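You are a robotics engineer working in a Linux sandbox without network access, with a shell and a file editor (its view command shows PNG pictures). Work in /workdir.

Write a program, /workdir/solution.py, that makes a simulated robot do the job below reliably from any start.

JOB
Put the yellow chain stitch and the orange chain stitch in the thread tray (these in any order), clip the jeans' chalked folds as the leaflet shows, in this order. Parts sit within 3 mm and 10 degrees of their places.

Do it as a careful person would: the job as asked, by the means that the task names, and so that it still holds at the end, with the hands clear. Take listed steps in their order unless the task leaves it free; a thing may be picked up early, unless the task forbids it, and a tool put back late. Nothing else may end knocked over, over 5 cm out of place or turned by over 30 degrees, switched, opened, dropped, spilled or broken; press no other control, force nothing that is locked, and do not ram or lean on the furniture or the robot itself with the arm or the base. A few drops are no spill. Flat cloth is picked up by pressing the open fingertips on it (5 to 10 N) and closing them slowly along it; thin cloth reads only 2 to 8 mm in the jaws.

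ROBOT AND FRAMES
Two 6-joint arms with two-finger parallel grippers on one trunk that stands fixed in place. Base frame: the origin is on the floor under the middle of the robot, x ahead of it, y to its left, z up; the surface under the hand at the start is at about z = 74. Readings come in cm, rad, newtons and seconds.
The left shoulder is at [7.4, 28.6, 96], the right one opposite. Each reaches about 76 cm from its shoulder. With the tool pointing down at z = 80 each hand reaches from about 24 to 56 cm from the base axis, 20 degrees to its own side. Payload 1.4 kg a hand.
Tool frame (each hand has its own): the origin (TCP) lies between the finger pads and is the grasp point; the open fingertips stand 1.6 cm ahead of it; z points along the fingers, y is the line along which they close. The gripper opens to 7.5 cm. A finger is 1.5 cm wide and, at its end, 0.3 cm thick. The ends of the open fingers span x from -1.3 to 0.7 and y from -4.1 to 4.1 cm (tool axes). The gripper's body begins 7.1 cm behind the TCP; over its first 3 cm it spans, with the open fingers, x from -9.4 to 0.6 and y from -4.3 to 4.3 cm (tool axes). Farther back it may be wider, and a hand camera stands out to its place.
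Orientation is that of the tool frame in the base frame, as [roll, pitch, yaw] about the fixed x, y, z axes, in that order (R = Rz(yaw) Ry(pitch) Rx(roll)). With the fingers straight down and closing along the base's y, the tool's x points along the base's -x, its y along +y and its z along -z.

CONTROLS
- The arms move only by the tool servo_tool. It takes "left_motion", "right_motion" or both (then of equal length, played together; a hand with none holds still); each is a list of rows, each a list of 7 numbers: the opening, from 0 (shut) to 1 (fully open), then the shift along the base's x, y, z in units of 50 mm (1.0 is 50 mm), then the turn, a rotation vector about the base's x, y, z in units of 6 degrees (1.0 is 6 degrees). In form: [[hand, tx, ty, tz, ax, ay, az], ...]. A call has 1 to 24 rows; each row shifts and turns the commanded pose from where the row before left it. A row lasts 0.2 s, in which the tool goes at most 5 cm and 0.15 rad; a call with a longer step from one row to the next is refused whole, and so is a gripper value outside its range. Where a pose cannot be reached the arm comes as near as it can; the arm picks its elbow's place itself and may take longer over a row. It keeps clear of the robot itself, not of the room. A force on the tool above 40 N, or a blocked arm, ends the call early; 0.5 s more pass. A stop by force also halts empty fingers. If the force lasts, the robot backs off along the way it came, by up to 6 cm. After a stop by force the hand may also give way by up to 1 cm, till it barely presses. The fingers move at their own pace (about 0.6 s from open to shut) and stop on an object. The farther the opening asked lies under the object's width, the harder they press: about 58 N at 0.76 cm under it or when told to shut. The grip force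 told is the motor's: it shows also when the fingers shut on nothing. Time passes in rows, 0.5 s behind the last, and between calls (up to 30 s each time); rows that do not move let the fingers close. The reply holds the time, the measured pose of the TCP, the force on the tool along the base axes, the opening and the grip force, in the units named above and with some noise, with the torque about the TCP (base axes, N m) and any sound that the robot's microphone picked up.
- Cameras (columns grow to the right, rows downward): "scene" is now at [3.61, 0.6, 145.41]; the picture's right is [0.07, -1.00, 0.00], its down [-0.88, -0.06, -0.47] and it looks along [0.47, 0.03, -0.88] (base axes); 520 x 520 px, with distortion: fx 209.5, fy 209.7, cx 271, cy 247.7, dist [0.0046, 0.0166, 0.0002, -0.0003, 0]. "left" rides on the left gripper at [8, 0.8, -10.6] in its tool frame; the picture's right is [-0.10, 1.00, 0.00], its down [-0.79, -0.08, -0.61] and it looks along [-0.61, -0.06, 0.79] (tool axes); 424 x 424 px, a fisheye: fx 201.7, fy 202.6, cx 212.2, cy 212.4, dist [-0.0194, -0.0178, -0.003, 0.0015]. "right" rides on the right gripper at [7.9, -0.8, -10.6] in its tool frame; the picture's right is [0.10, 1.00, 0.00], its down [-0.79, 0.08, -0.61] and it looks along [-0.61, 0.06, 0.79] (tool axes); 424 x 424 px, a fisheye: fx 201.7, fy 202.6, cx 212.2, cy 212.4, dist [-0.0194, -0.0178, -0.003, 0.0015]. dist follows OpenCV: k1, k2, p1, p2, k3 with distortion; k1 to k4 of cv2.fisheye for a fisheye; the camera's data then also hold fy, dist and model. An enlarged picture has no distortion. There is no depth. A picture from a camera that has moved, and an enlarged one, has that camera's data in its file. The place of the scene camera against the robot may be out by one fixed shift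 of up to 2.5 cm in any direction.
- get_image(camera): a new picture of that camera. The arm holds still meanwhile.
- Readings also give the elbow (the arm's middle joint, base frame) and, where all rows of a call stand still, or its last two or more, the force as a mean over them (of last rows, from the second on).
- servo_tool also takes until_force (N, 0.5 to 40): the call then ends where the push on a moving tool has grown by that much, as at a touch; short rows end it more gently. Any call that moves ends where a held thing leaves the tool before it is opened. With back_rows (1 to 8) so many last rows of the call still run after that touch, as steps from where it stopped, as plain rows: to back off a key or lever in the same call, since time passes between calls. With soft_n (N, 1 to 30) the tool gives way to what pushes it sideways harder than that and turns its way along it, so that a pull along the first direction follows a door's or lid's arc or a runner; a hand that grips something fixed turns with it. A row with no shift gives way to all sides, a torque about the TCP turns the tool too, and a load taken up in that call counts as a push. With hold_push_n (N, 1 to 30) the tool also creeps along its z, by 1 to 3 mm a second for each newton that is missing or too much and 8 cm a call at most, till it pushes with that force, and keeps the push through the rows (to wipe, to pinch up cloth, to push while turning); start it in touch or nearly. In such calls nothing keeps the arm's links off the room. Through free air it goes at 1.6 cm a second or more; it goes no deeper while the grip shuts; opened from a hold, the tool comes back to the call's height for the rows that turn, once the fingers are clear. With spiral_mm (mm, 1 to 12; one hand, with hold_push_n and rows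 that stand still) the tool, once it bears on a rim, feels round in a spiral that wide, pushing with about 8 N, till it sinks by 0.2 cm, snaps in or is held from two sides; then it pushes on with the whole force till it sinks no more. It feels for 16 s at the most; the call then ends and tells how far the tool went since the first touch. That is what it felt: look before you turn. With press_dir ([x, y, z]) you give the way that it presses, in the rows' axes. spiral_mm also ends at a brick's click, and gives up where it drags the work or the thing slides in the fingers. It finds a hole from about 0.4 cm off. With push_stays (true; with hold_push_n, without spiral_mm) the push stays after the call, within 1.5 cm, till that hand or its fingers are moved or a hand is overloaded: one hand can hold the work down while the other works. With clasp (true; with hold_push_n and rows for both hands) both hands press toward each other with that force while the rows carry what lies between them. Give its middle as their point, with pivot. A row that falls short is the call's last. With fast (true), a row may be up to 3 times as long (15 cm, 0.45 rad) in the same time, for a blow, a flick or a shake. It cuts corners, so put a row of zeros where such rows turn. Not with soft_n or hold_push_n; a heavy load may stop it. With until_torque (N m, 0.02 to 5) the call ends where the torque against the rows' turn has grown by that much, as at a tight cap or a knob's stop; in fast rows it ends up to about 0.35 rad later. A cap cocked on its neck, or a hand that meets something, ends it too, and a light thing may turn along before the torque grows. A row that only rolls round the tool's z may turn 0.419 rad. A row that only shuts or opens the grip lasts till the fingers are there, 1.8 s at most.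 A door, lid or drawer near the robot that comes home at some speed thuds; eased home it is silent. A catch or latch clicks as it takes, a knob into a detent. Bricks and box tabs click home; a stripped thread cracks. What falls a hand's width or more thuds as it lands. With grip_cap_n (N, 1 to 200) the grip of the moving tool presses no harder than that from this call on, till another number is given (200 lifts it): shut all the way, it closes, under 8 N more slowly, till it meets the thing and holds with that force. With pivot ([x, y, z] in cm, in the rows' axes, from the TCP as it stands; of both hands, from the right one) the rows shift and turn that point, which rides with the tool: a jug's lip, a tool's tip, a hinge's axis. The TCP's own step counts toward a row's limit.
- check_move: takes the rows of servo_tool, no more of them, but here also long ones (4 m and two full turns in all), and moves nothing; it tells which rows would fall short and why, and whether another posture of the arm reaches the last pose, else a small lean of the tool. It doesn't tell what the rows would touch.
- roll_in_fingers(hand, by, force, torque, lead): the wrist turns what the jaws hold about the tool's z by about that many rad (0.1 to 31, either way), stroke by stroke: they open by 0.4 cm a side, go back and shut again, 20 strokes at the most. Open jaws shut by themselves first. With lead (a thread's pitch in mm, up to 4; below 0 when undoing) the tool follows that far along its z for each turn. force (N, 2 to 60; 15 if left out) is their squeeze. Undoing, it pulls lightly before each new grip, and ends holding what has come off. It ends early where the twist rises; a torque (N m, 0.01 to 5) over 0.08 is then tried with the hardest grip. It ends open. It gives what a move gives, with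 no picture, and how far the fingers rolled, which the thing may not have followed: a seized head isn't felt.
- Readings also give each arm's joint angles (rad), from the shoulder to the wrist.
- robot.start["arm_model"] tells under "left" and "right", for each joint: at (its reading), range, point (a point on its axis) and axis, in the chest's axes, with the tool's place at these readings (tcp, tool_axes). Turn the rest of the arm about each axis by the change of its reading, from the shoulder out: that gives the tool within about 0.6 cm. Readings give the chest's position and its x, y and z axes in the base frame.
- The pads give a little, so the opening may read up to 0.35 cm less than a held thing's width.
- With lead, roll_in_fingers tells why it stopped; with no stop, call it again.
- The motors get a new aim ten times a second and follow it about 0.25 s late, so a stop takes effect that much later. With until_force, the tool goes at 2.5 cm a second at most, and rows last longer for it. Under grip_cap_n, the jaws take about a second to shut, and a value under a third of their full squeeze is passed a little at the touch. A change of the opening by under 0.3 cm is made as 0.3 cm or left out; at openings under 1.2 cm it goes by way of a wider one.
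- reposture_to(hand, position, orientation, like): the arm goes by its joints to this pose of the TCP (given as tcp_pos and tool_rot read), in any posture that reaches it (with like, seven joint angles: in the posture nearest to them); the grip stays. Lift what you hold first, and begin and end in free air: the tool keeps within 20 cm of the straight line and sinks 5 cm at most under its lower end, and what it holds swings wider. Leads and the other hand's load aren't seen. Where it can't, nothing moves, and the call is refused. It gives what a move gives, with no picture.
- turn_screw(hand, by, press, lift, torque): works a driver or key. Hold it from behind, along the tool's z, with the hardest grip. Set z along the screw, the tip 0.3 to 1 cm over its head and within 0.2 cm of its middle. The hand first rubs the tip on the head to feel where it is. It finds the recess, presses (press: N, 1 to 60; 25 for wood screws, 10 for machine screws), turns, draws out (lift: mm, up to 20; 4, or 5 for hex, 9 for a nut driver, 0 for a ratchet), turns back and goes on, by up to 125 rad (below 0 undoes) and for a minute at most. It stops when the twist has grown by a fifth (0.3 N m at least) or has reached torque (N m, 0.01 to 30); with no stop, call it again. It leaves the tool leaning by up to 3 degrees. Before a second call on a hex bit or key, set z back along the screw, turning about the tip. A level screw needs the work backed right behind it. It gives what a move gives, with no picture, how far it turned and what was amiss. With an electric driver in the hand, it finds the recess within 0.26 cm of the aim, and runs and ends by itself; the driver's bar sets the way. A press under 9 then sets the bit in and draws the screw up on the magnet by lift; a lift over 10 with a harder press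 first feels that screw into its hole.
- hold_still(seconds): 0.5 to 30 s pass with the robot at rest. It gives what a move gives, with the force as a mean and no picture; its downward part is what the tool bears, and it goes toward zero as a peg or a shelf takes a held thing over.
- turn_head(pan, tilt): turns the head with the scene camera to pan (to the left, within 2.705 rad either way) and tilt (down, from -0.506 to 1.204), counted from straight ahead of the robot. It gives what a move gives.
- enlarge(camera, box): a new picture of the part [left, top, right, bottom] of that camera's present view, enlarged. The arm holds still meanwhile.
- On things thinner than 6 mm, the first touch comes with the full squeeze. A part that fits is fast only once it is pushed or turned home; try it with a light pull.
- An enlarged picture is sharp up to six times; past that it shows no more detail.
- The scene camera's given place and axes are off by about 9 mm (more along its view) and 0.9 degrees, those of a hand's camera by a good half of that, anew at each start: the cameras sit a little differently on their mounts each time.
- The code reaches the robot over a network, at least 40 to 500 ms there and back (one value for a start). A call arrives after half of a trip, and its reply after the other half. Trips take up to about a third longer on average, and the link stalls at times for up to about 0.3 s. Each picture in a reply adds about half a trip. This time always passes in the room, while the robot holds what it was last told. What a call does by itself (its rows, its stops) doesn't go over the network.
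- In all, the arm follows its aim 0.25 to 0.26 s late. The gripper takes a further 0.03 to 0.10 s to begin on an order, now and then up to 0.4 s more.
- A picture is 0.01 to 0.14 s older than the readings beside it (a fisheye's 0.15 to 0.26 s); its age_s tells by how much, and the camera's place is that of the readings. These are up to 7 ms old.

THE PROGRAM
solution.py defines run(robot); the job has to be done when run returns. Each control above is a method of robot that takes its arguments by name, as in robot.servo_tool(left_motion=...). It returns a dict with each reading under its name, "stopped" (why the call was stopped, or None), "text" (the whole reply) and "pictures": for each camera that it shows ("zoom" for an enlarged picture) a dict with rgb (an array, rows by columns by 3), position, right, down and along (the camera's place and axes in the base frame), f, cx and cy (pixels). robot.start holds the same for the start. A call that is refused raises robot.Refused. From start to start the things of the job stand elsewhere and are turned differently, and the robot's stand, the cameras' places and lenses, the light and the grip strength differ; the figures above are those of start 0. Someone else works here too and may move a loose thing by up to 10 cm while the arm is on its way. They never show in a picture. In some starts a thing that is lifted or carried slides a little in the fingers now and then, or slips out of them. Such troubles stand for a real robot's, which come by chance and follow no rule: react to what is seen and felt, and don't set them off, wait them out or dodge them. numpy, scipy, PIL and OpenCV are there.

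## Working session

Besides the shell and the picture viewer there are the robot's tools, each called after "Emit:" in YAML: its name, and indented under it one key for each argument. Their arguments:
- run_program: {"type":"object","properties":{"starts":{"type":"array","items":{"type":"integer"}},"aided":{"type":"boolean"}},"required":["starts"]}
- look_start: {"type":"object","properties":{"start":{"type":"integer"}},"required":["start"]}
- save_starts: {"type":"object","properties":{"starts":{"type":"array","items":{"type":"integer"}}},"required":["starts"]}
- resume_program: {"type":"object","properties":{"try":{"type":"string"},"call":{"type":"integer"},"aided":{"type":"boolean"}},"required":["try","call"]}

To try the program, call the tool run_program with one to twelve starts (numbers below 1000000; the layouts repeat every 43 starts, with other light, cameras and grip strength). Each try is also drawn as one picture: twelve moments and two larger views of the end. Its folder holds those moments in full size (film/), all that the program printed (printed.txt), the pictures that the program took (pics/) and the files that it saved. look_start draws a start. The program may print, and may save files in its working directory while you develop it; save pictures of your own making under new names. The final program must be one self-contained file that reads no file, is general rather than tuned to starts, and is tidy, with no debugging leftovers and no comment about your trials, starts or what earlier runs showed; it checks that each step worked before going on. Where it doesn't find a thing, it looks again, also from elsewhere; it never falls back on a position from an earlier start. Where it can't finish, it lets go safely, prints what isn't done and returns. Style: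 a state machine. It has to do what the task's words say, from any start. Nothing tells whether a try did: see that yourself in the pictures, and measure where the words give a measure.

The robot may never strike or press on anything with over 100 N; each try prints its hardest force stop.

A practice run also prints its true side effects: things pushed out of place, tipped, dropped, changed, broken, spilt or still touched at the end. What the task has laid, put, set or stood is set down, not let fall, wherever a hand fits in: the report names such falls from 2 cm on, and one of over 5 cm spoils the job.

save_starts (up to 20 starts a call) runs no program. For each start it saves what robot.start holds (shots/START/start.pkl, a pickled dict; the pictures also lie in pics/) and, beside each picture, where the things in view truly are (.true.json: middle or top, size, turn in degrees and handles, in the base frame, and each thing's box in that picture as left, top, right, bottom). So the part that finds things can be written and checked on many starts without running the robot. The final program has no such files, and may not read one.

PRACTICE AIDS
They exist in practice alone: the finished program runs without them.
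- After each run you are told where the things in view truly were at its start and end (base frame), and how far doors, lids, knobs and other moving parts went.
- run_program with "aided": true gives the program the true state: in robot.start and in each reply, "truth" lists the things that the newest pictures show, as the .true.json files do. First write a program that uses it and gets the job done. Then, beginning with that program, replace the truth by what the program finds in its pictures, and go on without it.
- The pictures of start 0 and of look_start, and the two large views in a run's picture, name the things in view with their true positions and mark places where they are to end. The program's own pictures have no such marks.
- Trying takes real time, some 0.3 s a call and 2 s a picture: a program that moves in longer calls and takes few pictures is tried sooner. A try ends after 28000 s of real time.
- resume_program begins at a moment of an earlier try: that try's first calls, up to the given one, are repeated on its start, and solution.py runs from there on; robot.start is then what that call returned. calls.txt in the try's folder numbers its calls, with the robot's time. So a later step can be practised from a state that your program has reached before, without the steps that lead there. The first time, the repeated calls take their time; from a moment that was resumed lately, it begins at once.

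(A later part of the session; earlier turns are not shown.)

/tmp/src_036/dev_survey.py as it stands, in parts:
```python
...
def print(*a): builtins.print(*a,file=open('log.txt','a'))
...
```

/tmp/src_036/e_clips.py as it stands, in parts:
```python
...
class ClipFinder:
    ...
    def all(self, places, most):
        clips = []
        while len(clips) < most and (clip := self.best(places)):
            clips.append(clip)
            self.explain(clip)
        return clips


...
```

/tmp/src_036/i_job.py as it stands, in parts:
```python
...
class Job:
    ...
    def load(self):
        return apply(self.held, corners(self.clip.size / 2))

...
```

```bash
cd /workdir && ls runs/038_start220/pics | head -20; python - <<'E'
import json,glob,os
for s in (220,235):
    print('==',s)
    d=f'runs/038_start{s}'
    t={int(l.split()[0]):float(l.split()[1]) for l in open(d+'/calls.txt')}
    out=[]
    for f in sorted(glob.glob(d+'/pics/*right*.json'))+sorted(glob.glob(d+'/pics/*left*.json')):
        j=json.load(open(f)); n=int(os.path.basename(f).split('_')[0])
        p=j['position']; a=j['along']
        k=(p[2]-78)/-a[2]
        out.append((n,os.path.basename(f).split('_')[1][0],round(p[0]+k*a[0]),round(p[1]+k*a[1]),round(p[2])))
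    print(' '.join('%d%s(%d,%d,%d)'%o for o in sorted(out)))
E
```

```text
000_left.json
000_left.png
000_right.json
000_right.png
000_scene.json
000_scene.png
007_scene.json
007_scene.png
008_zoom.json
008_zoom.png
009_zoom.json
009_zoom.png
010_zoom.json
010_zoom.png
011_zoom.json
011_zoom.png
015_right.json
015_right.png
016_zoom.json
016_zoom.png
== 220
0l(42,-3,108) 0r(45,-27,112) 15r(61,-34,100) 21r(48,-29,97) 28r(52,-47,95) 33r(52,-21,91) 40l(61,8,100) 46l(50,0,96) 53l(56,18,91) 59l(60,-7,90) 64l(44,-5,97) 71l(42,0,86) 84l(95,19,109) 94l(44,-4,97) 100l(46,-5,84) 116l(93,18,108) 126l(45,-4,97) 131l(44,9,99) 138l(49,32,99) 149r(61,-26,96) 155r(51,-27,95) 161r(43,-27,95) 165r(41,-37,95) 169r(66,-32,94) 174r(59,-37,94) 179r(59,-47,95) 184r(53,-34,90) 193r(44,16,93) 211r(45,12,90) 226r(45,17,93) 236r(48,-34,92) 244r(45,9,94) 260r(33,-1,91) 268r(34,-2,91) 280r(33,3,95) 291l(34,-20,94) 299l(45,-11,92) 310l(45,-8,90) 322l(45,-12,93) 331r(58,-34,92) 340r(45,4,93) 356r(45,4,93) 368r(45,1,91) 381r(46,7,95) 390r(42,-34,93) 400r(45,-2,95) 415r(45,-2,94) 429r(45,-4,92) 440r(46,0,96) 450r(63,-34,92) 459r(45,-4,93) 471r(45,-8,91) 485r(45,-2,95) 494r(64,-36,87) 502r(70,3,87) 510r(66,3,86) 521r(75,4,89) 535l(56,11,97) 540l(70,1,90) 548l(68,2,88) 559l(63,3,87) 569l(70,3,90) 578r(36,-44,96) 586r(54,-5,96) 592r(54,-3,97) 600r(39,-13,96) 609r(40,-13,96) 620r(39,-12,99) 629r(53,-5,92) 635r(66,-2,89) 643r(33,-1,93) 651r(66,-2,89) 657r(38,-2,92) 664r(60,-27,89) 670r(64,-28,89) 678r(62,-27,88) 688r(69,-30,91) 699r(61,-31,98) 705r(59,-4,89) 713r(52,17,88) 725r(52,14,87) 743r(46,3,86) 750r(46,1,86) 764r(49,9,90) 773l(59,-17,91) 780l(67,-3,88) 791l(63,-2,87) 802l(70,-2,90) 811r(65,-37,90) 820r(37,12,90) 838r(29,-1,90) 849r(31,-3,89) 855r(33,-6,94) 865r(33,-6,93) 875r(32,-5,95) 888r(44,1,97)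 894r(49,-55,92) 905r(38,7,95) 919r(36,-19,94) 927r(39,-5,96) 934r(37,-16,94) 946r(36,-16,94) 956r(37,-17,97) 965l(45,-21,93) 974l(37,-5,91) 984l(37,-3,89) 995l(37,-6,92) 1005r(33,-6,98) 1012r(-103,1358,83) 1027r(89,-573,81) 1039r(419,-4731,85)
== 235
0l(45,7,113) 0r(39,-48,108) 13r(64,-17,100) 19r(53,-14,98) 26r(58,-35,96) 32r(58,-7,91) 40l(65,26,100) 46l(54,14,96) 53l(58,30,91) 58l(61,8,90) 64l(48,11,97) 70l(47,15,85) 82l(120,33,106) 91l(49,11,97) 97l(53,14,85) 114l(120,32,106) 122l(49,11,97) 128l(49,25,99) 135l(53,46,101) 147r(52,-13,96) 152r(62,-12,96) 159r(73,-13,93) 165r(52,-24,95) 170r(65,-30,94) 179l(39,-18,95) 193l(51,20,98) 203l(51,20,96) 213l(51,20,100) 223r(52,-18,91) 230r(46,0,91) 236r(46,0,90) 249r(51,0,94) 260l(51,0,94) 269l(50,4,92) 279l(50,7,90) 290l(50,2,93) 300r(58,-18,91) 307r(47,0,91) 318r(46,0,91) 328r(50,0,94) 339l(51,0,94) 347l(50,-1,92) 361l(50,3,90) 372l(49,-2,93) 382r(72,-17,87) 391r(50,28,89) 403r(49,21,86) 414r(48,32,90) 424r(71,-17,88) 436r(50,17,90) 447r(49,13,88) 459r(49,18,91) 470r(43,-24,91) 477r(43,-5,91) 482r(43,-5,91) 492r(45,-3,94) 503l(46,-19,92) 513l(67,18,90) 526l(65,18,88) 536l(71,18,91) 544l(71,18,92) 551l(67,18,89) 560l(63,18,88) 570l(69,18,91) 578r(63,-42,88) 588r(45,3,88) 593r(45,3,88) 605r(50,7,92) 615l(46,-12,91) 624l(68,13,90) 634l(65,13,88) 644l(70,13,91) 655r(72,-20,88) 662r(44,16,88) 672r(43,15,87) 682r(46,22,91) 692l(46,3,94) 699l(42,12,91) 709l(42,14,90) 721l(42,10,93) 731r(57,-36,89) 740r(47,-11,90) 748r(46,-10,89) 757r(48,-13,92) 765r(46,-9,97) 776r(40,73,85) 784r(41,53,83) 795r(39,84,86)
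```

Emit:
run_program:
  starts: [30,31,32,33,34,35,36,37,38,39,40,41]
  aided: false

```text
start 30: the program ran to its end; ended at 754 s after 498 calls; force stops 0; side effects: none; picture: runs/039_start30/film.png
truly, at the start (base frame, cm): yellow chain stitch middle [39.1, 6.1, 77.5]; tray top [40.5, 31.0, 75.3], turned 0.0 degrees; red fold clip middle [30.5, -24.0, 77.2], turned 0.0 degrees; red fold clip middle [35.5, -24.0, 77.2], turned 0.0 degrees; red fold clip middle [40.5, -24.0, 77.2], turned 0.0 degrees; red fold clip middle [45.5, -24.0, 77.2], turned 0.0 degrees; red fold clip middle [50.5, -24.0, 77.2], turned 0.0 degrees; green dart clip middle [45.8, -42.4, 75.8], turned -165.0 degrees; green dart clip middle [25.4, -36.9, 75.8], turned 106.0 degrees; green dart clip middle [46.3, -37.5, 75.8], turned 131.0 degrees; green dart clip middle [52.2, -42.7, 75.8], turned -1.0 degrees; jeans on the padded form middle [40.5, -0.5, 77.2], turned -90.0 degrees; unpicking board middle [40.5, 1.0, 75.0], turned -90.0 degrees; thread tray middle [40.5, 31.0, 76.0], turned 0.0 degrees
truly, at the end (base frame, cm): yellow chain stitch middle [39.5, 30.8, 75.4]; tray top [40.5, 31.0, 75.3], turned 0.0 degrees; orange chain stitch middle [41.5, 28.6, 75.4]; red fold clip middle [40.5, -3.9, 80.0], turned 90.0 degrees; red fold clip middle [40.5, 0.4, 80.0], turned 90.0 degrees; red fold clip middle [40.5, 4.6, 80.0], turned 90.0 degrees; red fold clip middle [40.5, 8.9, 80.0], turned 90.0 degrees; red fold clip middle [40.5, 13.1, 80.0], turned 90.0 degrees; green dart clip middle [48.3, 13.3, 79.5], turned -89.0 degrees; green dart clip middle [32.7, 8.4, 79.5], turned -89.0 degrees; green dart clip middle [48.3, 8.3, 79.5], turned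 -90.0 degrees; green dart clip middle [32.7, 13.3, 79.5], turned 91.0 degrees; thread tray middle [40.5, 31.0, 76.0], turned 0.0 degrees; small blue jeans middle [64.9, 53.4, 77.0], its own corners (two of the hem, then the upper outer ends) [[64.2, 54.5, 74.2], [56.6, 53.7, 74.6], [54.6, 48.0, 75.6], [64.3, 59.3, 80.1]], the middle of its top edge [65.2, 52.1, 77.6], 22% lying open

start 31: the program ran to its end; ended at 909 s after 658 calls; force stops 0; side effects: none; picture: runs/039_start31/film.png
truly, at the start (base frame, cm): tray top [50.5, 36.0, 75.3], turned 0.0 degrees; red fold clip middle [40.5, -19.0, 77.2], turned 0.0 degrees; red fold clip middle [45.5, -19.0, 77.2], turned 0.0 degrees; red fold clip middle [50.5, -19.0, 77.2], turned 0.0 degrees; red fold clip middle [55.5, -19.0, 77.2], turned 0.0 degrees; red fold clip middle [60.5, -19.0, 77.2], turned 0.0 degrees; green dart clip middle [51.1, -32.9, 74.6], turned -36.0 degrees; green dart clip middle [64.1, -21.0, 76.7], turned 48.0 degrees; green dart clip middle [49.6, -31.9, 75.8], turned 52.0 degrees; green dart clip middle [63.1, -30.0, 76.7], turned -24.0 degrees; jeans on the padded form middle [50.5, 4.5, 77.2], turned -90.0 degrees; unpicking board middle [50.5, 6.0, 75.0], turned -90.0 degrees; thread tray middle [50.5, 36.0, 76.0], turned 0.0 degrees
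truly, at the end (base frame, cm): yellow chain stitch middle [50.4, 38.1, 75.4]; tray top [50.5, 36.0, 75.3], turned 0.0 degrees; orange chain stitch middle [49.2, 34.1, 75.4]; red fold clip middle [50.5, 18.0, 80.0], turned 90.0 degrees; red fold clip middle [50.5, 13.9, 80.0], turned -89.0 degrees; red fold clip middle [50.5, 9.6, 80.0], turned 90.0 degrees; red fold clip middle [50.5, 5.5, 80.0], turned 90.0 degrees; red fold clip middle [50.5, 1.2, 80.0], turned 90.0 degrees; green dart clip middle [42.7, 13.3, 79.5], turned 89.0 degrees; green dart clip middle [42.7, 18.2, 79.5], turned 90.0 degrees; green dart clip middle [58.3, 18.3, 79.5], turned 90.0 degrees; green dart clip middle [58.3, 13.3, 79.5], turned 90.0 degrees; thread tray middle [50.5, 36.0, 76.0], turned 0.0 degrees

start 32: the program ran to its end; ended at 727 s after 501 calls; force stops 0; side effects: none; picture: runs/039_start32/film.png
truly, at the start (base frame, cm): yellow chain stitch middle [44.1, 16.1, 77.5]; tray top [45.5, 41.0, 75.3], turned 0.0 degrees; red fold clip middle [35.5, -14.0, 77.2], turned 0.0 degrees; red fold clip middle [40.5, -14.0, 77.2], turned 0.0 degrees; red fold clip middle [45.5, -14.0, 77.2], turned 0.0 degrees; red fold clip middle [50.5, -14.0, 77.2], turned 0.0 degrees; red fold clip middle [55.5, -14.0, 77.2], turned 0.0 degrees; green dart clip middle [33.3, -19.9, 76.7], turned 83.0 degrees; green dart clip middle [46.3, -17.0, 76.7], turned 71.0 degrees; green dart clip middle [31.6, -13.3, 76.7], turned 120.0 degrees; green dart clip middle [40.3, -18.6, 76.7], turned 26.0 degrees; jeans on the padded form middle [45.5, 9.5, 77.2], turned -90.0 degrees; unpicking board middle [45.5, 11.0, 75.0], turned -90.0 degrees; thread tray middle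 [45.5, 41.0, 76.0], turned 0.0 degrees
truly, at the end (base frame, cm): yellow chain stitch middle [44.1, 43.1, 75.4]; tray top [45.5, 41.0, 75.3], turned 0.0 degrees; orange chain stitch middle [43.5, 40.5, 75.4]; red fold clip middle [45.6, 23.0, 80.0], turned -90.0 degrees; red fold clip middle [45.5, 18.9, 80.0], turned 90.0 degrees; red fold clip middle [45.6, 14.6, 80.0], turned 90.0 degrees; red fold clip middle [45.6, 10.4, 80.0], turned 90.0 degrees; red fold clip middle [45.5, 6.2, 80.0], turned 90.0 degrees; green dart clip middle [53.4, 18.3, 79.5], turned 90.0 degrees; green dart clip middle [37.8, 18.4, 79.5], turned 90.0 degrees; green dart clip middle [53.4, 23.2, 79.5], turned 90.0 degrees; green dart clip middle [37.7, 23.2, 79.5], turned 90.0 degrees; thread tray middle [45.5, 41.0, 76.0], turned 0.0 degrees; jeans on the padded form middle [45.5, 9.5, 77.2], turned -90.0 degrees; unpicking board middle [45.5, 11.0, 75.0], turned -90.0 degrees

start 33: the program ran to its end; ended at 1104 s after 587 calls; force stops 0; side effects: none; picture: runs/039_start33/film.png
truly, at the start (base frame, cm): tray top [50.5, 26.0, 75.3], turned 0.0 degrees; red fold clip middle [40.5, -29.0, 77.2], turned 0.0 degrees; red fold clip middle [45.5, -29.0, 77.2], turned 0.0 degrees; red fold clip middle [50.5, -29.0, 77.2], turned 0.0 degrees; red fold clip middle [55.5, -29.0, 77.2], turned 0.0 degrees; red fold clip middle [60.5, -29.0, 77.2], turned 0.0 degrees; green dart clip middle [40.4, -39.4, 76.7], turned -100.0 degrees; green dart clip middle [50.8, -34.7, 76.7], turned 20.0 degrees; green dart clip middle [63.2, -29.1, 76.7], turned -103.0 degrees; green dart clip middle [61.8, -47.4, 75.8], turned 66.0 degrees; jeans on the padded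 form middle [50.5, -5.5, 77.2], turned -90.0 degrees; unpicking board middle [50.5, -4.0, 75.0], turned -90.0 degrees; thread tray middle [50.5, 26.0, 76.0], turned 0.0 degrees
truly, at the end (base frame, cm): yellow chain stitch middle [50.3, 27.9, 75.4]; tray top [50.5, 26.0, 75.3], turned 0.0 degrees; orange chain stitch middle [50.0, 27.2, 75.4]; red fold clip middle [50.5, -4.5, 80.0], turned 90.0 degrees; red fold clip middle [50.5, 4.0, 80.0], turned 90.0 degrees; red fold clip middle [50.5, 8.1, 80.0], turned 90.0 degrees; red fold clip middle [50.5, -0.3, 80.0], turned 90.0 degrees; red fold clip middle [50.5, -8.8, 80.0], turned 90.0 degrees; green dart clip middle [58.4, 8.3, 79.5], turned 90.0 degrees; green dart clip middle [42.8, 8.3, 79.5], turned 90.0 degrees; green dart clip middle [42.8, 3.3, 79.5], turned -90.0 degrees; green dart clip middle [58.4, 3.4, 79.5], turned 90.0 degrees; thread tray middle [50.5, 26.0, 76.0], turned 0.0 degrees

start 34: the program ran to its end; ended at 869 s after 634 calls; force stops 0; side effects: none; picture: runs/039_start34/film.png
truly, at the start (base frame, cm): tray top [50.5, 36.0, 75.3], turned 0.0 degrees; red fold clip middle [40.5, -19.0, 77.2], turned 0.0 degrees; red fold clip middle [45.5, -19.0, 77.2], turned 0.0 degrees; red fold clip middle [50.5, -19.0, 77.2], turned 0.0 degrees; red fold clip middle [55.5, -19.0, 77.2], turned 0.0 degrees; red fold clip middle [60.5, -19.0, 77.2], turned 0.0 degrees; green dart clip middle [54.3, -22.5, 76.7], turned -5.0 degrees; green dart clip middle [46.8, -35.8, 75.8], turned 88.0 degrees; green dart clip middle [35.0, -24.3, 76.7], turned 161.0 degrees; green dart clip middle [63.5, -23.8, 76.7], turned -83.0 degrees; jeans on the padded form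 middle [50.5, 4.5, 77.2], turned -90.0 degrees; unpicking board middle [50.5, 6.0, 75.0], turned -90.0 degrees; thread tray middle [50.5, 36.0, 76.0], turned 0.0 degrees
truly, at the end (base frame, cm): yellow chain stitch middle [49.3, 38.0, 75.4]; tray top [50.5, 36.0, 75.3], turned 0.0 degrees; orange chain stitch middle [48.8, 35.1, 75.4]; red fold clip middle [50.5, 18.0, 80.0], turned -91.0 degrees; red fold clip middle [50.5, 13.9, 80.0], turned 90.0 degrees; red fold clip middle [50.5, 5.5, 80.0], turned 90.0 degrees; red fold clip middle [50.5, 9.6, 80.0], turned 90.0 degrees; red fold clip middle [50.5, 1.2, 80.0], turned 91.0 degrees; green dart clip middle [58.3, 13.4, 79.5], turned 90.0 degrees; green dart clip middle [58.3, 18.3, 79.5], turned -90.0 degrees; green dart clip middle [42.7, 18.1, 79.5], turned -90.0 degrees; green dart clip middle [42.7, 13.3, 79.5], turned -89.0 degrees; thread tray middle [50.5, 36.0, 76.0], turned 0.0 degrees

start 35: the program ran to its end; ended at 695 s after 496 calls; force stops 0; side effects: none; picture: runs/039_start35/film.png
truly, at the start (base frame, cm): tray top [50.5, 21.0, 75.3], turned 0.0 degrees; red fold clip middle [40.5, -34.0, 77.2], turned 0.0 degrees; red fold clip middle [45.5, -34.0, 77.2], turned 0.0 degrees; red fold clip middle [50.5, -34.0, 77.2], turned 0.0 degrees; red fold clip middle [55.5, -34.0, 77.2], turned 0.0 degrees; red fold clip middle [60.5, -34.0, 77.2], turned 0.0 degrees; green dart clip middle [51.1, -47.2, 75.8], turned -90.0 degrees; green dart clip middle [35.0, -37.3, 76.7], turned -86.0 degrees; green dart clip middle [58.5, -49.4, 75.8], turned -65.0 degrees; green dart clip middle [37.4, -49.8, 75.8], turned -64.0 degrees; jeans on the padded form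 middle [50.5, -10.5, 77.2], turned -90.0 degrees; unpicking board middle [50.5, -9.0, 75.0], turned -90.0 degrees; thread tray middle [50.5, 21.0, 76.0], turned 0.0 degrees
truly, at the end (base frame, cm): yellow chain stitch middle [50.5, 21.5, 75.4]; tray top [50.5, 21.0, 75.3], turned 0.0 degrees; orange chain stitch middle [50.7, 20.1, 75.4]; red fold clip middle [50.5, -5.3, 80.0], turned 90.0 degrees; red fold clip middle [50.5, -1.1, 80.0], turned 90.0 degrees; red fold clip middle [50.5, 3.1, 80.0], turned 90.0 degrees; red fold clip middle [50.5, -9.5, 80.0], turned 90.0 degrees; red fold clip middle [50.5, -13.9, 80.0], turned 90.0 degrees; green dart clip middle [58.4, -1.7, 79.5], turned -90.0 degrees; green dart clip middle [42.8, 3.3, 79.5], turned 90.0 degrees; green dart clip middle [42.7, -1.7, 79.5], turned 89.0 degrees; green dart clip middle [58.3, 3.3, 79.5], turned -90.0 degrees; thread tray middle [50.5, 21.0, 76.0], turned 0.0 degrees

start 36: the program ran to its end; ended at 701 s after 500 calls; force stops 0; side effects: none; picture: runs/039_start36/film.png
truly, at the start (base frame, cm): yellow chain stitch middle [34.1, 16.1, 77.5]; tray top [35.5, 41.0, 75.3], turned 0.0 degrees; red fold clip middle [25.5, -14.0, 77.2], turned 0.0 degrees; red fold clip middle [30.5, -14.0, 77.2], turned 0.0 degrees; red fold clip middle [35.5, -14.0, 77.2], turned 0.0 degrees; red fold clip middle [40.5, -14.0, 77.2], turned 0.0 degrees; red fold clip middle [45.5, -14.0, 77.2], turned 0.0 degrees; green dart clip middle [48.5, -24.1, 76.7], turned -118.0 degrees; green dart clip middle [23.6, -20.0, 76.7], turned 33.0 degrees; green dart clip middle [35.1, -17.8, 76.7], turned 75.0 degrees; green dart clip middle [34.3, -29.4, 75.8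], turned 70.0 degrees; jeans on the padded form middle [35.5, 9.5, 77.2], turned -90.0 degrees; unpicking board middle [35.5, 11.0, 75.0], turned -90.0 degrees; thread tray middle [35.5, 41.0, 76.0], turned 0.0 degrees
truly, at the end (base frame, cm): yellow chain stitch middle [33.9, 43.5, 75.4]; tray top [35.5, 41.0, 75.3], turned 0.0 degrees; orange chain stitch middle [35.0, 42.0, 75.4]; red fold clip middle [35.5, 23.0, 80.0], turned -90.0 degrees; red fold clip middle [35.5, 18.8, 80.0], turned -90.0 degrees; red fold clip middle [35.5, 6.2, 80.0], turned 90.0 degrees; red fold clip middle [35.5, 10.4, 80.0], turned 90.0 degrees; red fold clip middle [35.5, 14.7, 80.0], turned 90.0 degrees; green dart clip middle [27.7, 23.3, 79.5], turned -90.0 degrees; green dart clip middle [43.3, 23.3, 79.5], turned -90.0 degrees; green dart clip middle [43.3, 18.3, 79.5], turned 90.0 degrees; green dart clip middle [27.7, 18.3, 79.5], turned 91.0 degrees; thread tray middle [35.5, 41.0, 76.0], turned 0.0 degrees; jeans on the padded form middle [35.5, 9.5, 77.2], turned -90.0 degrees; unpicking board middle [35.5, 11.0, 75.0], turned -90.0 degrees

start 37: the program ran to its end; ended at 914 s after 649 calls; force stops 0; side effects: none; picture: runs/039_start37/film.png
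truly, at the start (base frame, cm): tray top [50.5, 31.0, 75.3], turned 0.0 degrees; red fold clip middle [40.5, -24.0, 77.2], turned 0.0 degrees; red fold clip middle [45.5, -24.0, 77.2], turned 0.0 degrees; red fold clip middle [50.5, -24.0, 77.2], turned 0.0 degrees; red fold clip middle [55.5, -24.0, 77.2], turned 0.0 degrees; red fold clip middle [60.5, -24.0, 77.2], turned 0.0 degrees; green dart clip middle [53.9, -33.2, 76.7], turned -153.0 degrees; green dart clip middle [38.2, -34.2, 76.7], turned 81.0 degrees; green dart clip middle [60.3, -43.1, 75.8], turned -168.0 degrees; green dart clip middle [53.4, -40.2, 75.8], turned 120.0 degrees; jeans on the padded form middle [50.5, -0.5, 77.2], turned -90.0 degrees; unpicking board middle [50.5, 1.0, 75.0], turned -90.0 degrees; thread tray middle [50.5, 31.0, 76.0], turned 0.0 degrees
truly, at the end (base frame, cm): yellow chain stitch middle [50.5, 31.0, 75.4]; tray top [50.5, 31.0, 75.3], turned 0.0 degrees; orange chain stitch middle [49.9, 31.4, 75.4]; red fold clip middle [50.5, 4.7, 80.0], turned 90.0 degrees; red fold clip middle [50.6, 13.0, 80.0], turned -90.0 degrees; red fold clip middle [50.5, 8.9, 80.0], turned 90.0 degrees; red fold clip middle [50.5, 0.4, 80.0], turned 90.0 degrees; red fold clip middle [50.5, -3.8, 80.0], turned 90.0 degrees; green dart clip middle [58.4, 8.3, 79.5], turned -90.0 degrees; green dart clip middle [58.3, 13.3, 79.5], turned 90.0 degrees; green dart clip middle [42.7, 8.3, 79.5], turned 89.0 degrees; green dart clip middle [42.7, 13.2, 79.5], turned -90.0 degrees; thread tray middle [50.5, 31.0, 76.0], turned 0.0 degrees

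start 38: the program ran to its end; ended at 882 s after 612 calls; force stops 0; side effects: none; picture: runs/039_start38/film.png
truly, at the start (base frame, cm): tray top [50.5, 36.0, 75.3], turned 0.0 degrees; red fold clip middle [40.5, -19.0, 77.2], turned 0.0 degrees; red fold clip middle [45.5, -19.0, 77.2], turned 0.0 degrees; red fold clip middle [50.5, -19.0, 77.2], turned 0.0 degrees; red fold clip middle [55.5, -19.0, 77.2], turned 0.0 degrees; red fold clip middle [60.5, -19.0, 77.2], turned 0.0 degrees; green dart clip middle [35.1, -30.5, 76.7], turned 85.0 degrees; green dart clip middle [62.0, -26.2, 76.7], turned -129.0 degrees; green dart clip middle [50.8, -35.9, 75.8], turned 11.0 degrees; green dart clip middle [59.9, -40.0, 75.8], turned 33.0 degrees; jeans on the padded form middle [50.5, 4.5, 77.2], turned -90.0 degrees; unpicking board middle [50.5, 6.0, 75.0], turned -90.0 degrees; thread tray middle [50.5, 36.0, 76.0], turned 0.0 degrees
truly, at the end (base frame, cm): yellow chain stitch middle [49.6, 37.9, 75.4]; tray top [50.5, 36.0, 75.3], turned 0.0 degrees; orange chain stitch middle [49.8, 36.6, 75.4]; red fold clip middle [50.6, 18.2, 80.0], turned 90.0 degrees; red fold clip middle [50.6, 13.8, 80.0], turned 90.0 degrees; red fold clip middle [50.5, 9.6, 80.0], turned 90.0 degrees; red fold clip middle [50.5, 5.4, 80.0], turned 91.0 degrees; red fold clip middle [50.6, 1.3, 80.0], turned 90.0 degrees; green dart clip middle [58.4, 13.2, 79.5], turned 89.0 degrees; green dart clip middle [42.8, 13.3, 79.5], turned -90.0 degrees; green dart clip middle [58.4, 18.3, 79.5], turned 90.0 degrees; green dart clip middle [42.8, 18.3, 79.5], turned 91.0 degrees; thread tray middle [50.5, 36.0, 76.0], turned 0.0 degrees

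start 39: the program ran to its end; ended at 891 s after 524 calls; force stops 0; side effects: none; picture: runs/039_start39/film.png
truly, at the start (base frame, cm): yellow chain stitch middle [34.1, 1.1, 77.5]; tray top [35.5, 26.0, 75.3], turned 0.0 degrees; orange chain stitch middle [36.9, 1.1, 77.5]; red fold clip middle [25.5, -29.0, 77.2], turned 0.0 degrees; red fold clip middle [30.5, -29.0, 77.2], turned 0.0 degrees; red fold clip middle [35.5, -29.0, 77.2], turned 0.0 degrees; red fold clip middle [40.5, -29.0, 77.2], turned 0.0 degrees; red fold clip middle [45.5, -29.0, 77.2], turned 0.0 degrees; green dart clip middle [47.4, -34.9, 76.7], turned 142.0 degrees; green dart clip middle [23.4, -38.4, 76.7], turned -99.0 degrees; green dart clip middle [41.9, -50.1, 75.8], turned 85.0 degrees; green dart clip middle [36.9, -39.9, 76.7], turned 131.0 degrees; jeans on the padded form middle [35.5, -5.5, 77.2], turned -90.0 degrees; unpicking board middle [35.5, -4.0, 75.0], turned -90.0 degrees; thread tray middle [35.5, 26.0, 76.0], turned 0.0 degrees; taking-in leaflet middle [65.8, -14.6, 87.3], turned -86.0 degrees
truly, at the end (base frame, cm): yellow chain stitch middle [36.8, 24.9, 75.4]; tray top [35.5, 26.0, 75.3], turned 0.0 degrees; orange chain stitch middle [35.3, 25.7, 75.4]; red fold clip middle [35.5, -8.9, 80.0], turned 91.0 degrees; red fold clip middle [35.5, -4.6, 80.0], turned 90.0 degrees; red fold clip middle [35.5, -0.4, 80.0], turned 90.0 degrees; red fold clip middle [35.5, 3.9, 80.0], turned 90.0 degrees; red fold clip middle [35.5, 8.2, 80.0], turned 90.0 degrees; green dart clip middle [43.3, 8.2, 79.5], turned -90.0 degrees; green dart clip middle [27.7, 3.3, 79.5], turned -90.0 degrees; green dart clip middle [43.3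, 3.3, 79.5], turned -90.0 degrees; green dart clip middle [27.7, 8.2, 79.5], turned -90.0 degrees; thread tray middle [35.5, 26.0, 76.0], turned 0.0 degrees; small blue jeans middle [59.9, 48.4, 77.0], its own corners (two of the hem, then the upper outer ends) [[59.2, 49.5, 74.2], [51.6, 48.7, 74.6], [49.6, 43.0, 75.6], [59.3, 54.3, 80.1]], the middle of its top edge [60.2, 47.1, 77.6], 22% lying open

start 40: the program ran to its end; ended at 1403 s after 776 calls; force stops 0; side effects: none; picture: runs/039_start40/film.png
truly, at the start (base frame, cm): tray top [55.5, 31.0, 75.3], turned 0.0 degrees; red fold clip middle [45.5, -24.0, 77.2], turned 0.0 degrees; red fold clip middle [50.5, -24.0, 77.2], turned 0.0 degrees; red fold clip middle [55.5, -24.0, 77.2], turned 0.0 degrees; red fold clip middle [60.5, -24.0, 77.2], turned 0.0 degrees; red fold clip middle [65.5, -24.0, 77.2], turned 0.0 degrees; green dart clip middle [64.3, -37.8, 74.6], turned -4.0 degrees; green dart clip middle [45.5, -37.9, 74.6], turned 130.0 degrees; green dart clip middle [52.8, -30.3, 76.7], turned 67.0 degrees; green dart clip middle [52.8, -42.2, 75.8], turned 41.0 degrees; jeans on the padded form middle [55.5, -0.5, 77.2], turned -90.0 degrees; unpicking board middle [55.5, 1.0, 75.0], turned -90.0 degrees; thread tray middle [55.5, 31.0, 76.0], turned 0.0 degrees
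truly, at the end (base frame, cm): yellow chain stitch middle [54.9, 31.3, 75.4]; tray top [55.5, 31.0, 75.3], turned 0.0 degrees; orange chain stitch middle [54.6, 31.3, 75.4]; red fold clip middle [55.5, 13.1, 80.0], turned 90.0 degrees; red fold clip middle [55.5, 8.8, 80.0], turned 90.0 degrees; red fold clip middle [55.5, 4.7, 80.0], turned 90.0 degrees; red fold clip middle [55.5, 0.3, 80.0], turned 90.0 degrees; red fold clip middle [55.5, -3.8, 80.0], turned 90.0 degrees; green dart clip middle [47.7, 8.4, 79.5], turned 90.0 degrees; green dart clip middle [47.8, 13.1, 79.5], turned -90.0 degrees; green dart clip middle [63.4, 13.2, 79.5], turned 90.0 degrees; green dart clip middle [63.3, 8.2, 79.5], turned 90.0 degrees; thread tray middle [55.5, 31.0, 76.0], turned 0.0 degrees

start 41: the program ran to its end; ended at 780 s after 557 calls; force stops 0; side effects: none; picture: runs/039_start41/film.png
truly, at the start (base frame, cm): tray top [45.5, 36.0, 75.3], turned 0.0 degrees; red fold clip middle [35.5, -19.0, 77.2], turned 0.0 degrees; red fold clip middle [40.5, -19.0, 77.2], turned 0.0 degrees; red fold clip middle [45.5, -19.0, 77.2], turned 0.0 degrees; red fold clip middle [50.5, -19.0, 77.2], turned 0.0 degrees; red fold clip middle [55.5, -19.0, 77.2], turned 0.0 degrees; green dart clip middle [45.6, -37.5, 75.8], turned 115.0 degrees; green dart clip middle [49.0, -36.8, 75.8], turned 109.0 degrees; green dart clip middle [48.7, -29.5, 76.7], turned -169.0 degrees; green dart clip middle [34.5, -30.4, 76.7], turned 102.0 degrees; jeans on the padded form middle [45.5, 4.5, 77.2], turned -90.0 degrees; unpicking board middle [45.5, 6.0, 75.0], turned -90.0 degrees; thread tray middle [45.5, 36.0, 76.0], turned 0.0 degrees
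truly, at the end (base frame, cm): yellow chain stitch middle [44.9, 36.6, 75.4]; tray top [45.5, 36.0, 75.3], turned 0.0 degrees; orange chain stitch middle [45.6, 36.9, 75.4]; red fold clip middle [45.5, 18.1, 80.0], turned -91.0 degrees; red fold clip middle [45.5, 5.4, 80.0], turned 90.0 degrees; red fold clip middle [45.5, 9.6, 80.0], turned 90.0 degrees; red fold clip middle [45.5, 14.0, 80.0], turned 90.0 degrees; red fold clip middle [45.5, 1.2, 80.0], turned 90.0 degrees; green dart clip middle [37.7, 18.2, 79.5], turned -90.0 degrees; green dart clip middle [37.8, 13.4, 79.5], turned -90.0 degrees; green dart clip middle [53.3, 13.3, 79.5], turned -90.0 degrees; green dart clip middle [53.3, 18.2, 79.5], turned -90.0 degrees; thread tray middle [45.5, 36.0, 76.0], turned 0.0 degrees
```

```bash
cd /workdir && for d in runs/039_start*; do [ -s $d/printed.txt ] && { echo "== $d"; cat $d/printed.txt; }; done; cmp solution.py runs/039_start30/solution.py && echo same-file
python - <<'E'
import numpy as np
R={ # board x, board y, reds (x,y), greens (x,y)
30:(40.5,1,[(40.5,-3.9),(40.5,.4),(40.5,4.6),(40.5,8.9),(40.5,13.1)],[(48.3,13.3),(32.7,8.4),(48.3,8.3),(32.7,13.3)]),
31:(50.5,6,[(50.5,18),(50.5,13.9),(50.5,9.6),(50.5,5.5),(50.5,1.2)],[(42.7,13.3),(42.7,18.2),(58.3,18.3),(58.3,13.3)]),
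32:(45.5,11,[(45.6,23),(45.5,18.9),(45.6,14.6),(45.6,10.4),(45.5,6.2)],[(53.4,18.3),(37.8,18.4),(53.4,23.2),(37.7,23.2)]),
33:(50.5,-4,[(50.5,-4.5),(50.5,4),(50.5,8.1),(50.5,-.3),(50.5,-8.8)],[(58.4,8.3),(42.8,8.3),(42.8,3.3),(58.4,3.4)]),
34:(50.5,6,[(50.5,18),(50.5,13.9),(50.5,5.5),(50.5,9.6),(50.5,1.2)],[(58.3,13.4),(58.3,18.3),(42.7,18.1),(42.7,13.3)]),
35:(50.5,-9,[(50.5,-5.3),(50.5,-1.1),(50.5,3.1),(50.5,-9.5),(50.5,-13.9)],[(58.4,-1.7),(42.8,3.3),(42.7,-1.7),(58.3,3.3)]),
36:(35.5,11,[(35.5,23),(35.5,18.8),(35.5,6.2),(35.5,10.4),(35.5,14.7)],[(27.7,23.3),(43.3,23.3),(43.3,18.3),(27.7,18.3)]),
37:(50.5,1,[(50.5,4.7),(50.6,13),(50.5,8.9),(50.5,.4),(50.5,-3.8)],[(58.4,8.3),(58.3,13.3),(42.7,8.3),(42.7,13.2)]),
38:(50.5,6,[(50.6,18.2),(50.6,13.8),(50.5,9.6),(50.5,5.4),(50.6,1.3)],[(58.4,13.2),(42.8,13.3),(58.4,18.3),(42.8,18.3)]),
39:(35.5,-4,[(35.5,-8.9),(35.5,-4.6),(35.5,-.4),(35.5,3.9),(35.5,8.2)],[(43.3,8.2),(27.7,3.3),(43.3,3.3),(27.7,8.2)]),
40:(55.5,1,[(55.5,13.1),(55.5,8.8),(55.5,4.7),(55.5,.3),(55.5,-3.8)],[(47.7,8.4),(47.8,13.1),(63.4,13.2),(63.3,8.2)]),
41:(45.5,6,[(45.5,18.1),(45.5,5.4),(45.5,9.6),(45.5,14),(45.5,1.2)],[(37.7,18.2),(37.8,13.4),(53.3,13.3),(53.3,18.2)])}
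M=[np.array([(0,12-4.21*k) for k in range(5)]),np.array([(x,y) for x in(7.8,-7.8) for y in(12.2,7.3)])]
for s,(bx,by,*G) in R.items():
    e=np.concatenate([np.linalg.norm(m[:,None]-(np.array(g)-(bx,by)),axis=2).min(1) for m,g in zip(M,G)])
    print(s,'worst mark error mm',round(e.max()*10,1))
E
cat lastv.py
```

```text
same-file
30 worst mark error mm 1.1
31 worst mark error mm 1.3
32 worst mark error mm 1.4
33 worst mark error mm 2.1
34 worst mark error mm 1.3
35 worst mark error mm 1.4
36 worst mark error mm 1.2
37 worst mark error mm 1.2
38 worst mark error mm 2.2
39 worst mark error mm 2.0
40 worst mark error mm 1.4
41 worst mark error mm 2.1
import sys,glob
from PIL import Image,ImageDraw
D=sorted(sum((glob.glob(a) for a in sys.argv[1:]),[]))
M=Image.new('RGB',(400*5,400*((len(D)+4)//5)))
for i,d in enumerate(D):
    f=sorted(glob.glob(d+'/pics/*_left.png'))[-2]
    im=Image.open(f).convert('RGB');im=im.crop((40,0,384,260)).resize((400,302),Image.LANCZOS);ImageDraw.Draw(im).text((3,3),d[5:],fill=(255,0,255))
    M.paste(im,((i%5)*400,(i//5)*305))
M.crop((0,0,2000,305*((len(D)+4)//5))).save('m1.png')
```

```bash
cd /workdir && python - <<'E'
import json,glob,os,numpy as np,cv2
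B={30:(40.5,1),31:(50.5,6),32:(45.5,11),33:(50.5,-4),34:(50.5,6),35:(50.5,-9),36:(35.5,11),37:(50.5,1),38:(50.5,6),39:(35.5,-4),40:(55.5,1),41:(45.5,6)}
def proj(j,P):
    d=P-np.array(j['position']); z=d@j['along']
    return np.stack([j['f']*(d@j['right'])/z+j['cx'],j['f']*(d@j['down'])/z+j['cy']],-1),z
tiles=[]
for s,(bx,by) in B.items():
    gx,gy=np.meshgrid(np.linspace(bx+17,bx-17,500),np.linspace(by+41,by+20,310),indexing='ij')
    P=np.stack([gx,gy,np.full_like(gx,75.4)],-1)
    best=None
    for f in sorted(glob.glob(f'runs/039_start{s}/pics/*_zoom.json'),key=lambda f:-int(os.path.basename(f).split('_')[0])):
        j=json.load(open(f))
        if j['position'][2]<130: continue
        im=cv2.imread(f[:-5]+'.png')
        uv,z=proj(j,P[40:-40:20,40:-40:20])
        if (uv>0).all() and (uv[...,0]<im.shape[1]).all() and (uv[...,1]<im.shape[0]).all():
            best=(f,j,im);break
    if not best: print(s,'none');tiles.append(np.zeros((500,310,3),np.uint8));continue
    f,j,im=best
    t=cv2.remap(im,proj(j,P)[0].astype(np.float32),None,cv2.INTER_CUBIC)
    cv2.putText(t,f'{s} pic {os.path.basename(f)[:-10]}',(4,16),0,0.55,(255,0,255),2)
    print(s,f,len(glob.glob(f'runs/039_start{s}/pics/*.png')), max(int(os.path.basename(g).split('_')[0]) for g in glob.glob(f'runs/039_start{s}/pics/*.png')))
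    tiles.append(t)
cv2.imwrite('trays_039.png',np.vstack([np.hstack(tiles[:6]),np.hstack(tiles[6:])]))
E
```

```text
30 runs/039_start30/pics/547_zoom.json 187 547
31 runs/039_start31/pics/709_zoom.json 238 709
32 runs/039_start32/pics/549_zoom.json 186 549
33 runs/039_start33/pics/641_zoom.json 217 641
34 runs/039_start34/pics/684_zoom.json 239 684
35 runs/039_start35/pics/543_zoom.json 187 543
36 runs/039_start36/pics/545_zoom.json 188 545
37 runs/039_start37/pics/698_zoom.json 244 698
38 runs/039_start38/pics/663_zoom.json 227 663
39 runs/039_start39/pics/575_zoom.json 203 575
40 runs/039_start40/pics/833_zoom.json 291 833
41 runs/039_start41/pics/607_zoom.json 213 607
```

View /workdir/trays_039.png

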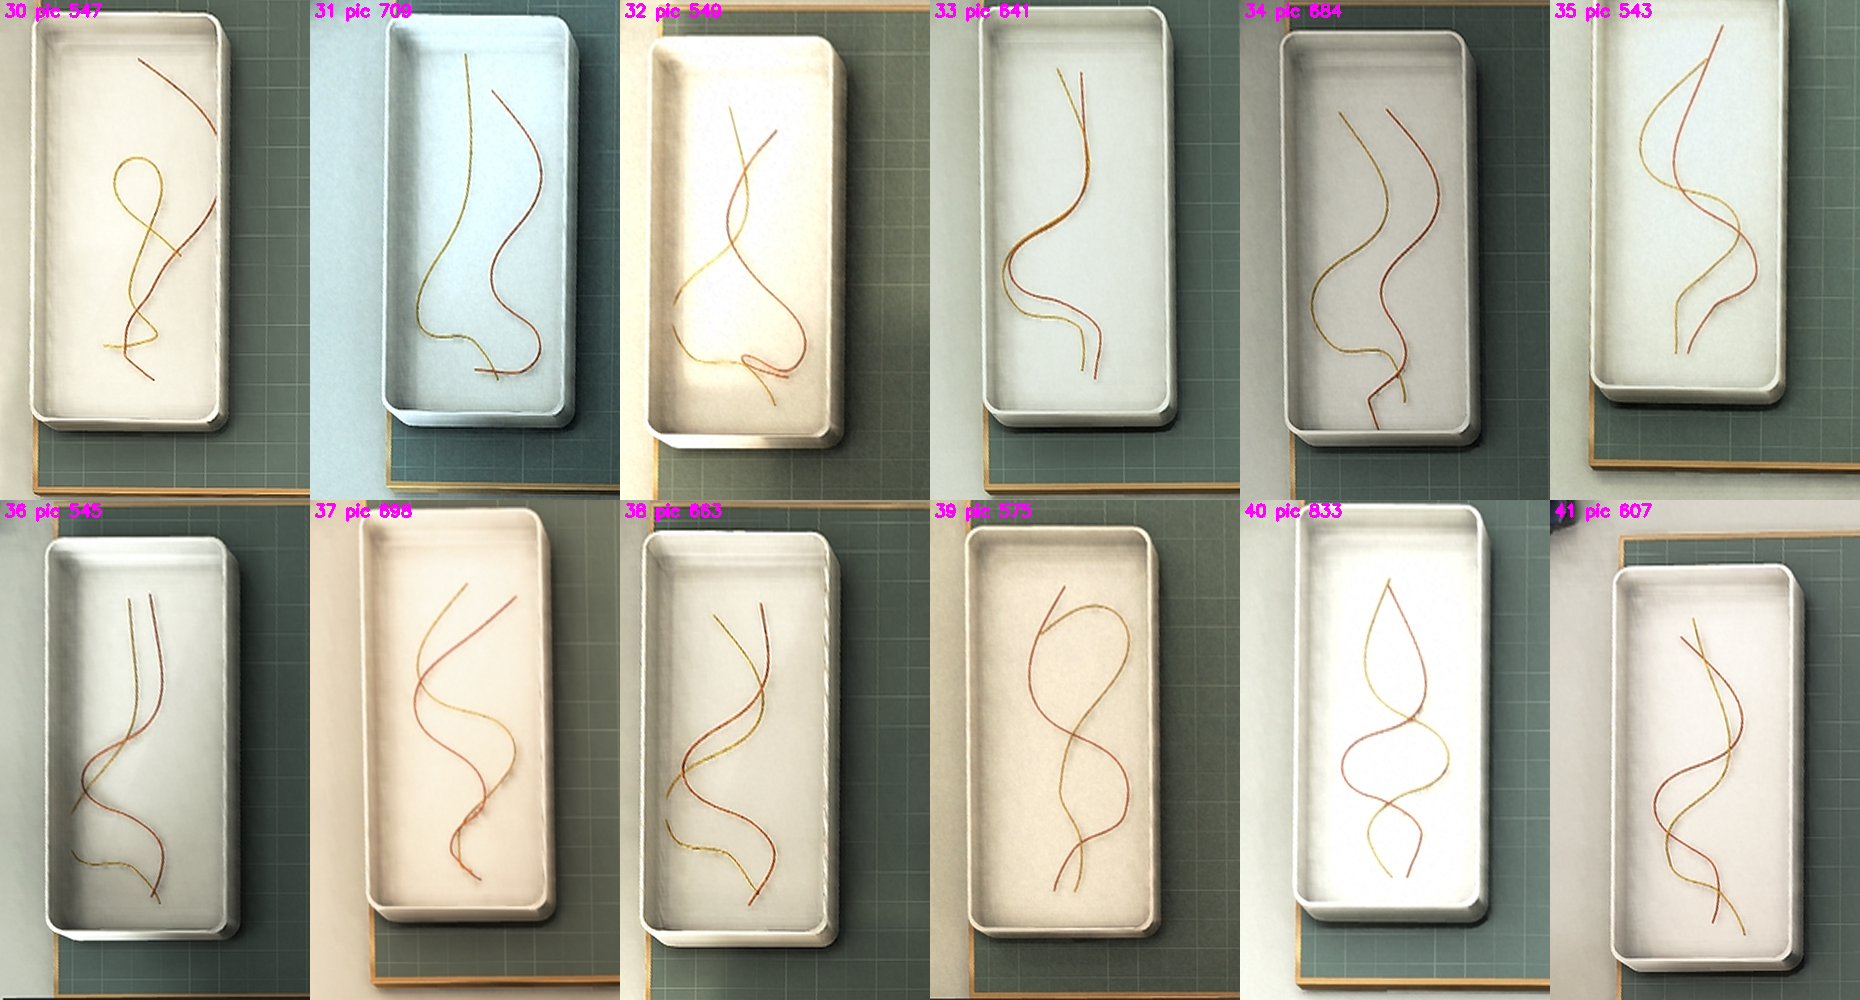

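Emit:
run_program:
  starts: [42]
  aided: false

```text
start 42: the program ran to its end; ended at 999 s after 649 calls; force stops 0; side effects: none; picture: runs/040_start42/film.png
truly, at the start (base frame, cm): tray top [50.5, 36.0, 75.3], turned 0.0 degrees; red fold clip middle [40.5, -19.0, 77.2], turned 0.0 degrees; red fold clip middle [45.5, -19.0, 77.2], turned 0.0 degrees; red fold clip middle [50.5, -19.0, 77.2], turned 0.0 degrees; red fold clip middle [55.5, -19.0, 77.2], turned 0.0 degrees; red fold clip middle [60.5, -19.0, 77.2], turned 0.0 degrees; green dart clip middle [54.4, -22.0, 76.7], turned -148.0 degrees; green dart clip middle [38.2, -24.9, 76.7], turned 115.0 degrees; green dart clip middle [64.1, -29.6, 76.7], turned 19.0 degrees; green dart clip middle [63.5, -21.6, 76.7], turned -115.0 degrees; jeans on the padded form middle [50.5, 4.5, 77.2], turned -90.0 degrees; unpicking board middle [50.5, 6.0, 75.0], turned -90.0 degrees; thread tray middle [50.5, 36.0, 76.0], turned 0.0 degrees
truly, at the end (base frame, cm): yellow chain stitch middle [50.8, 36.2, 75.4]; tray top [50.4, 35.9, 75.3], turned 0.0 degrees; orange chain stitch middle [52.3, 34.1, 75.4]; red fold clip middle [50.4, 18.0, 80.0], turned 90.0 degrees; red fold clip middle [50.4, 13.8, 80.0], turned -90.0 degrees; red fold clip middle [50.3, 9.5, 80.0], turned -90.0 degrees; red fold clip middle [50.3, 5.4, 80.0], turned 90.0 degrees; red fold clip middle [50.3, 1.2, 80.0], turned 90.0 degrees; green dart clip middle [58.2, 13.1, 79.5], turned -90.0 degrees; green dart clip middle [58.2, 18.0, 79.5], turned -90.0 degrees; green dart clip middle [42.6, 18.2, 79.5], turned 90.0 degrees; green dart clip middle [42.5, 13.1, 79.5], turned -92.0 degrees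; thread tray middle [50.4, 35.9, 76.0], turned 0.0 degrees
```

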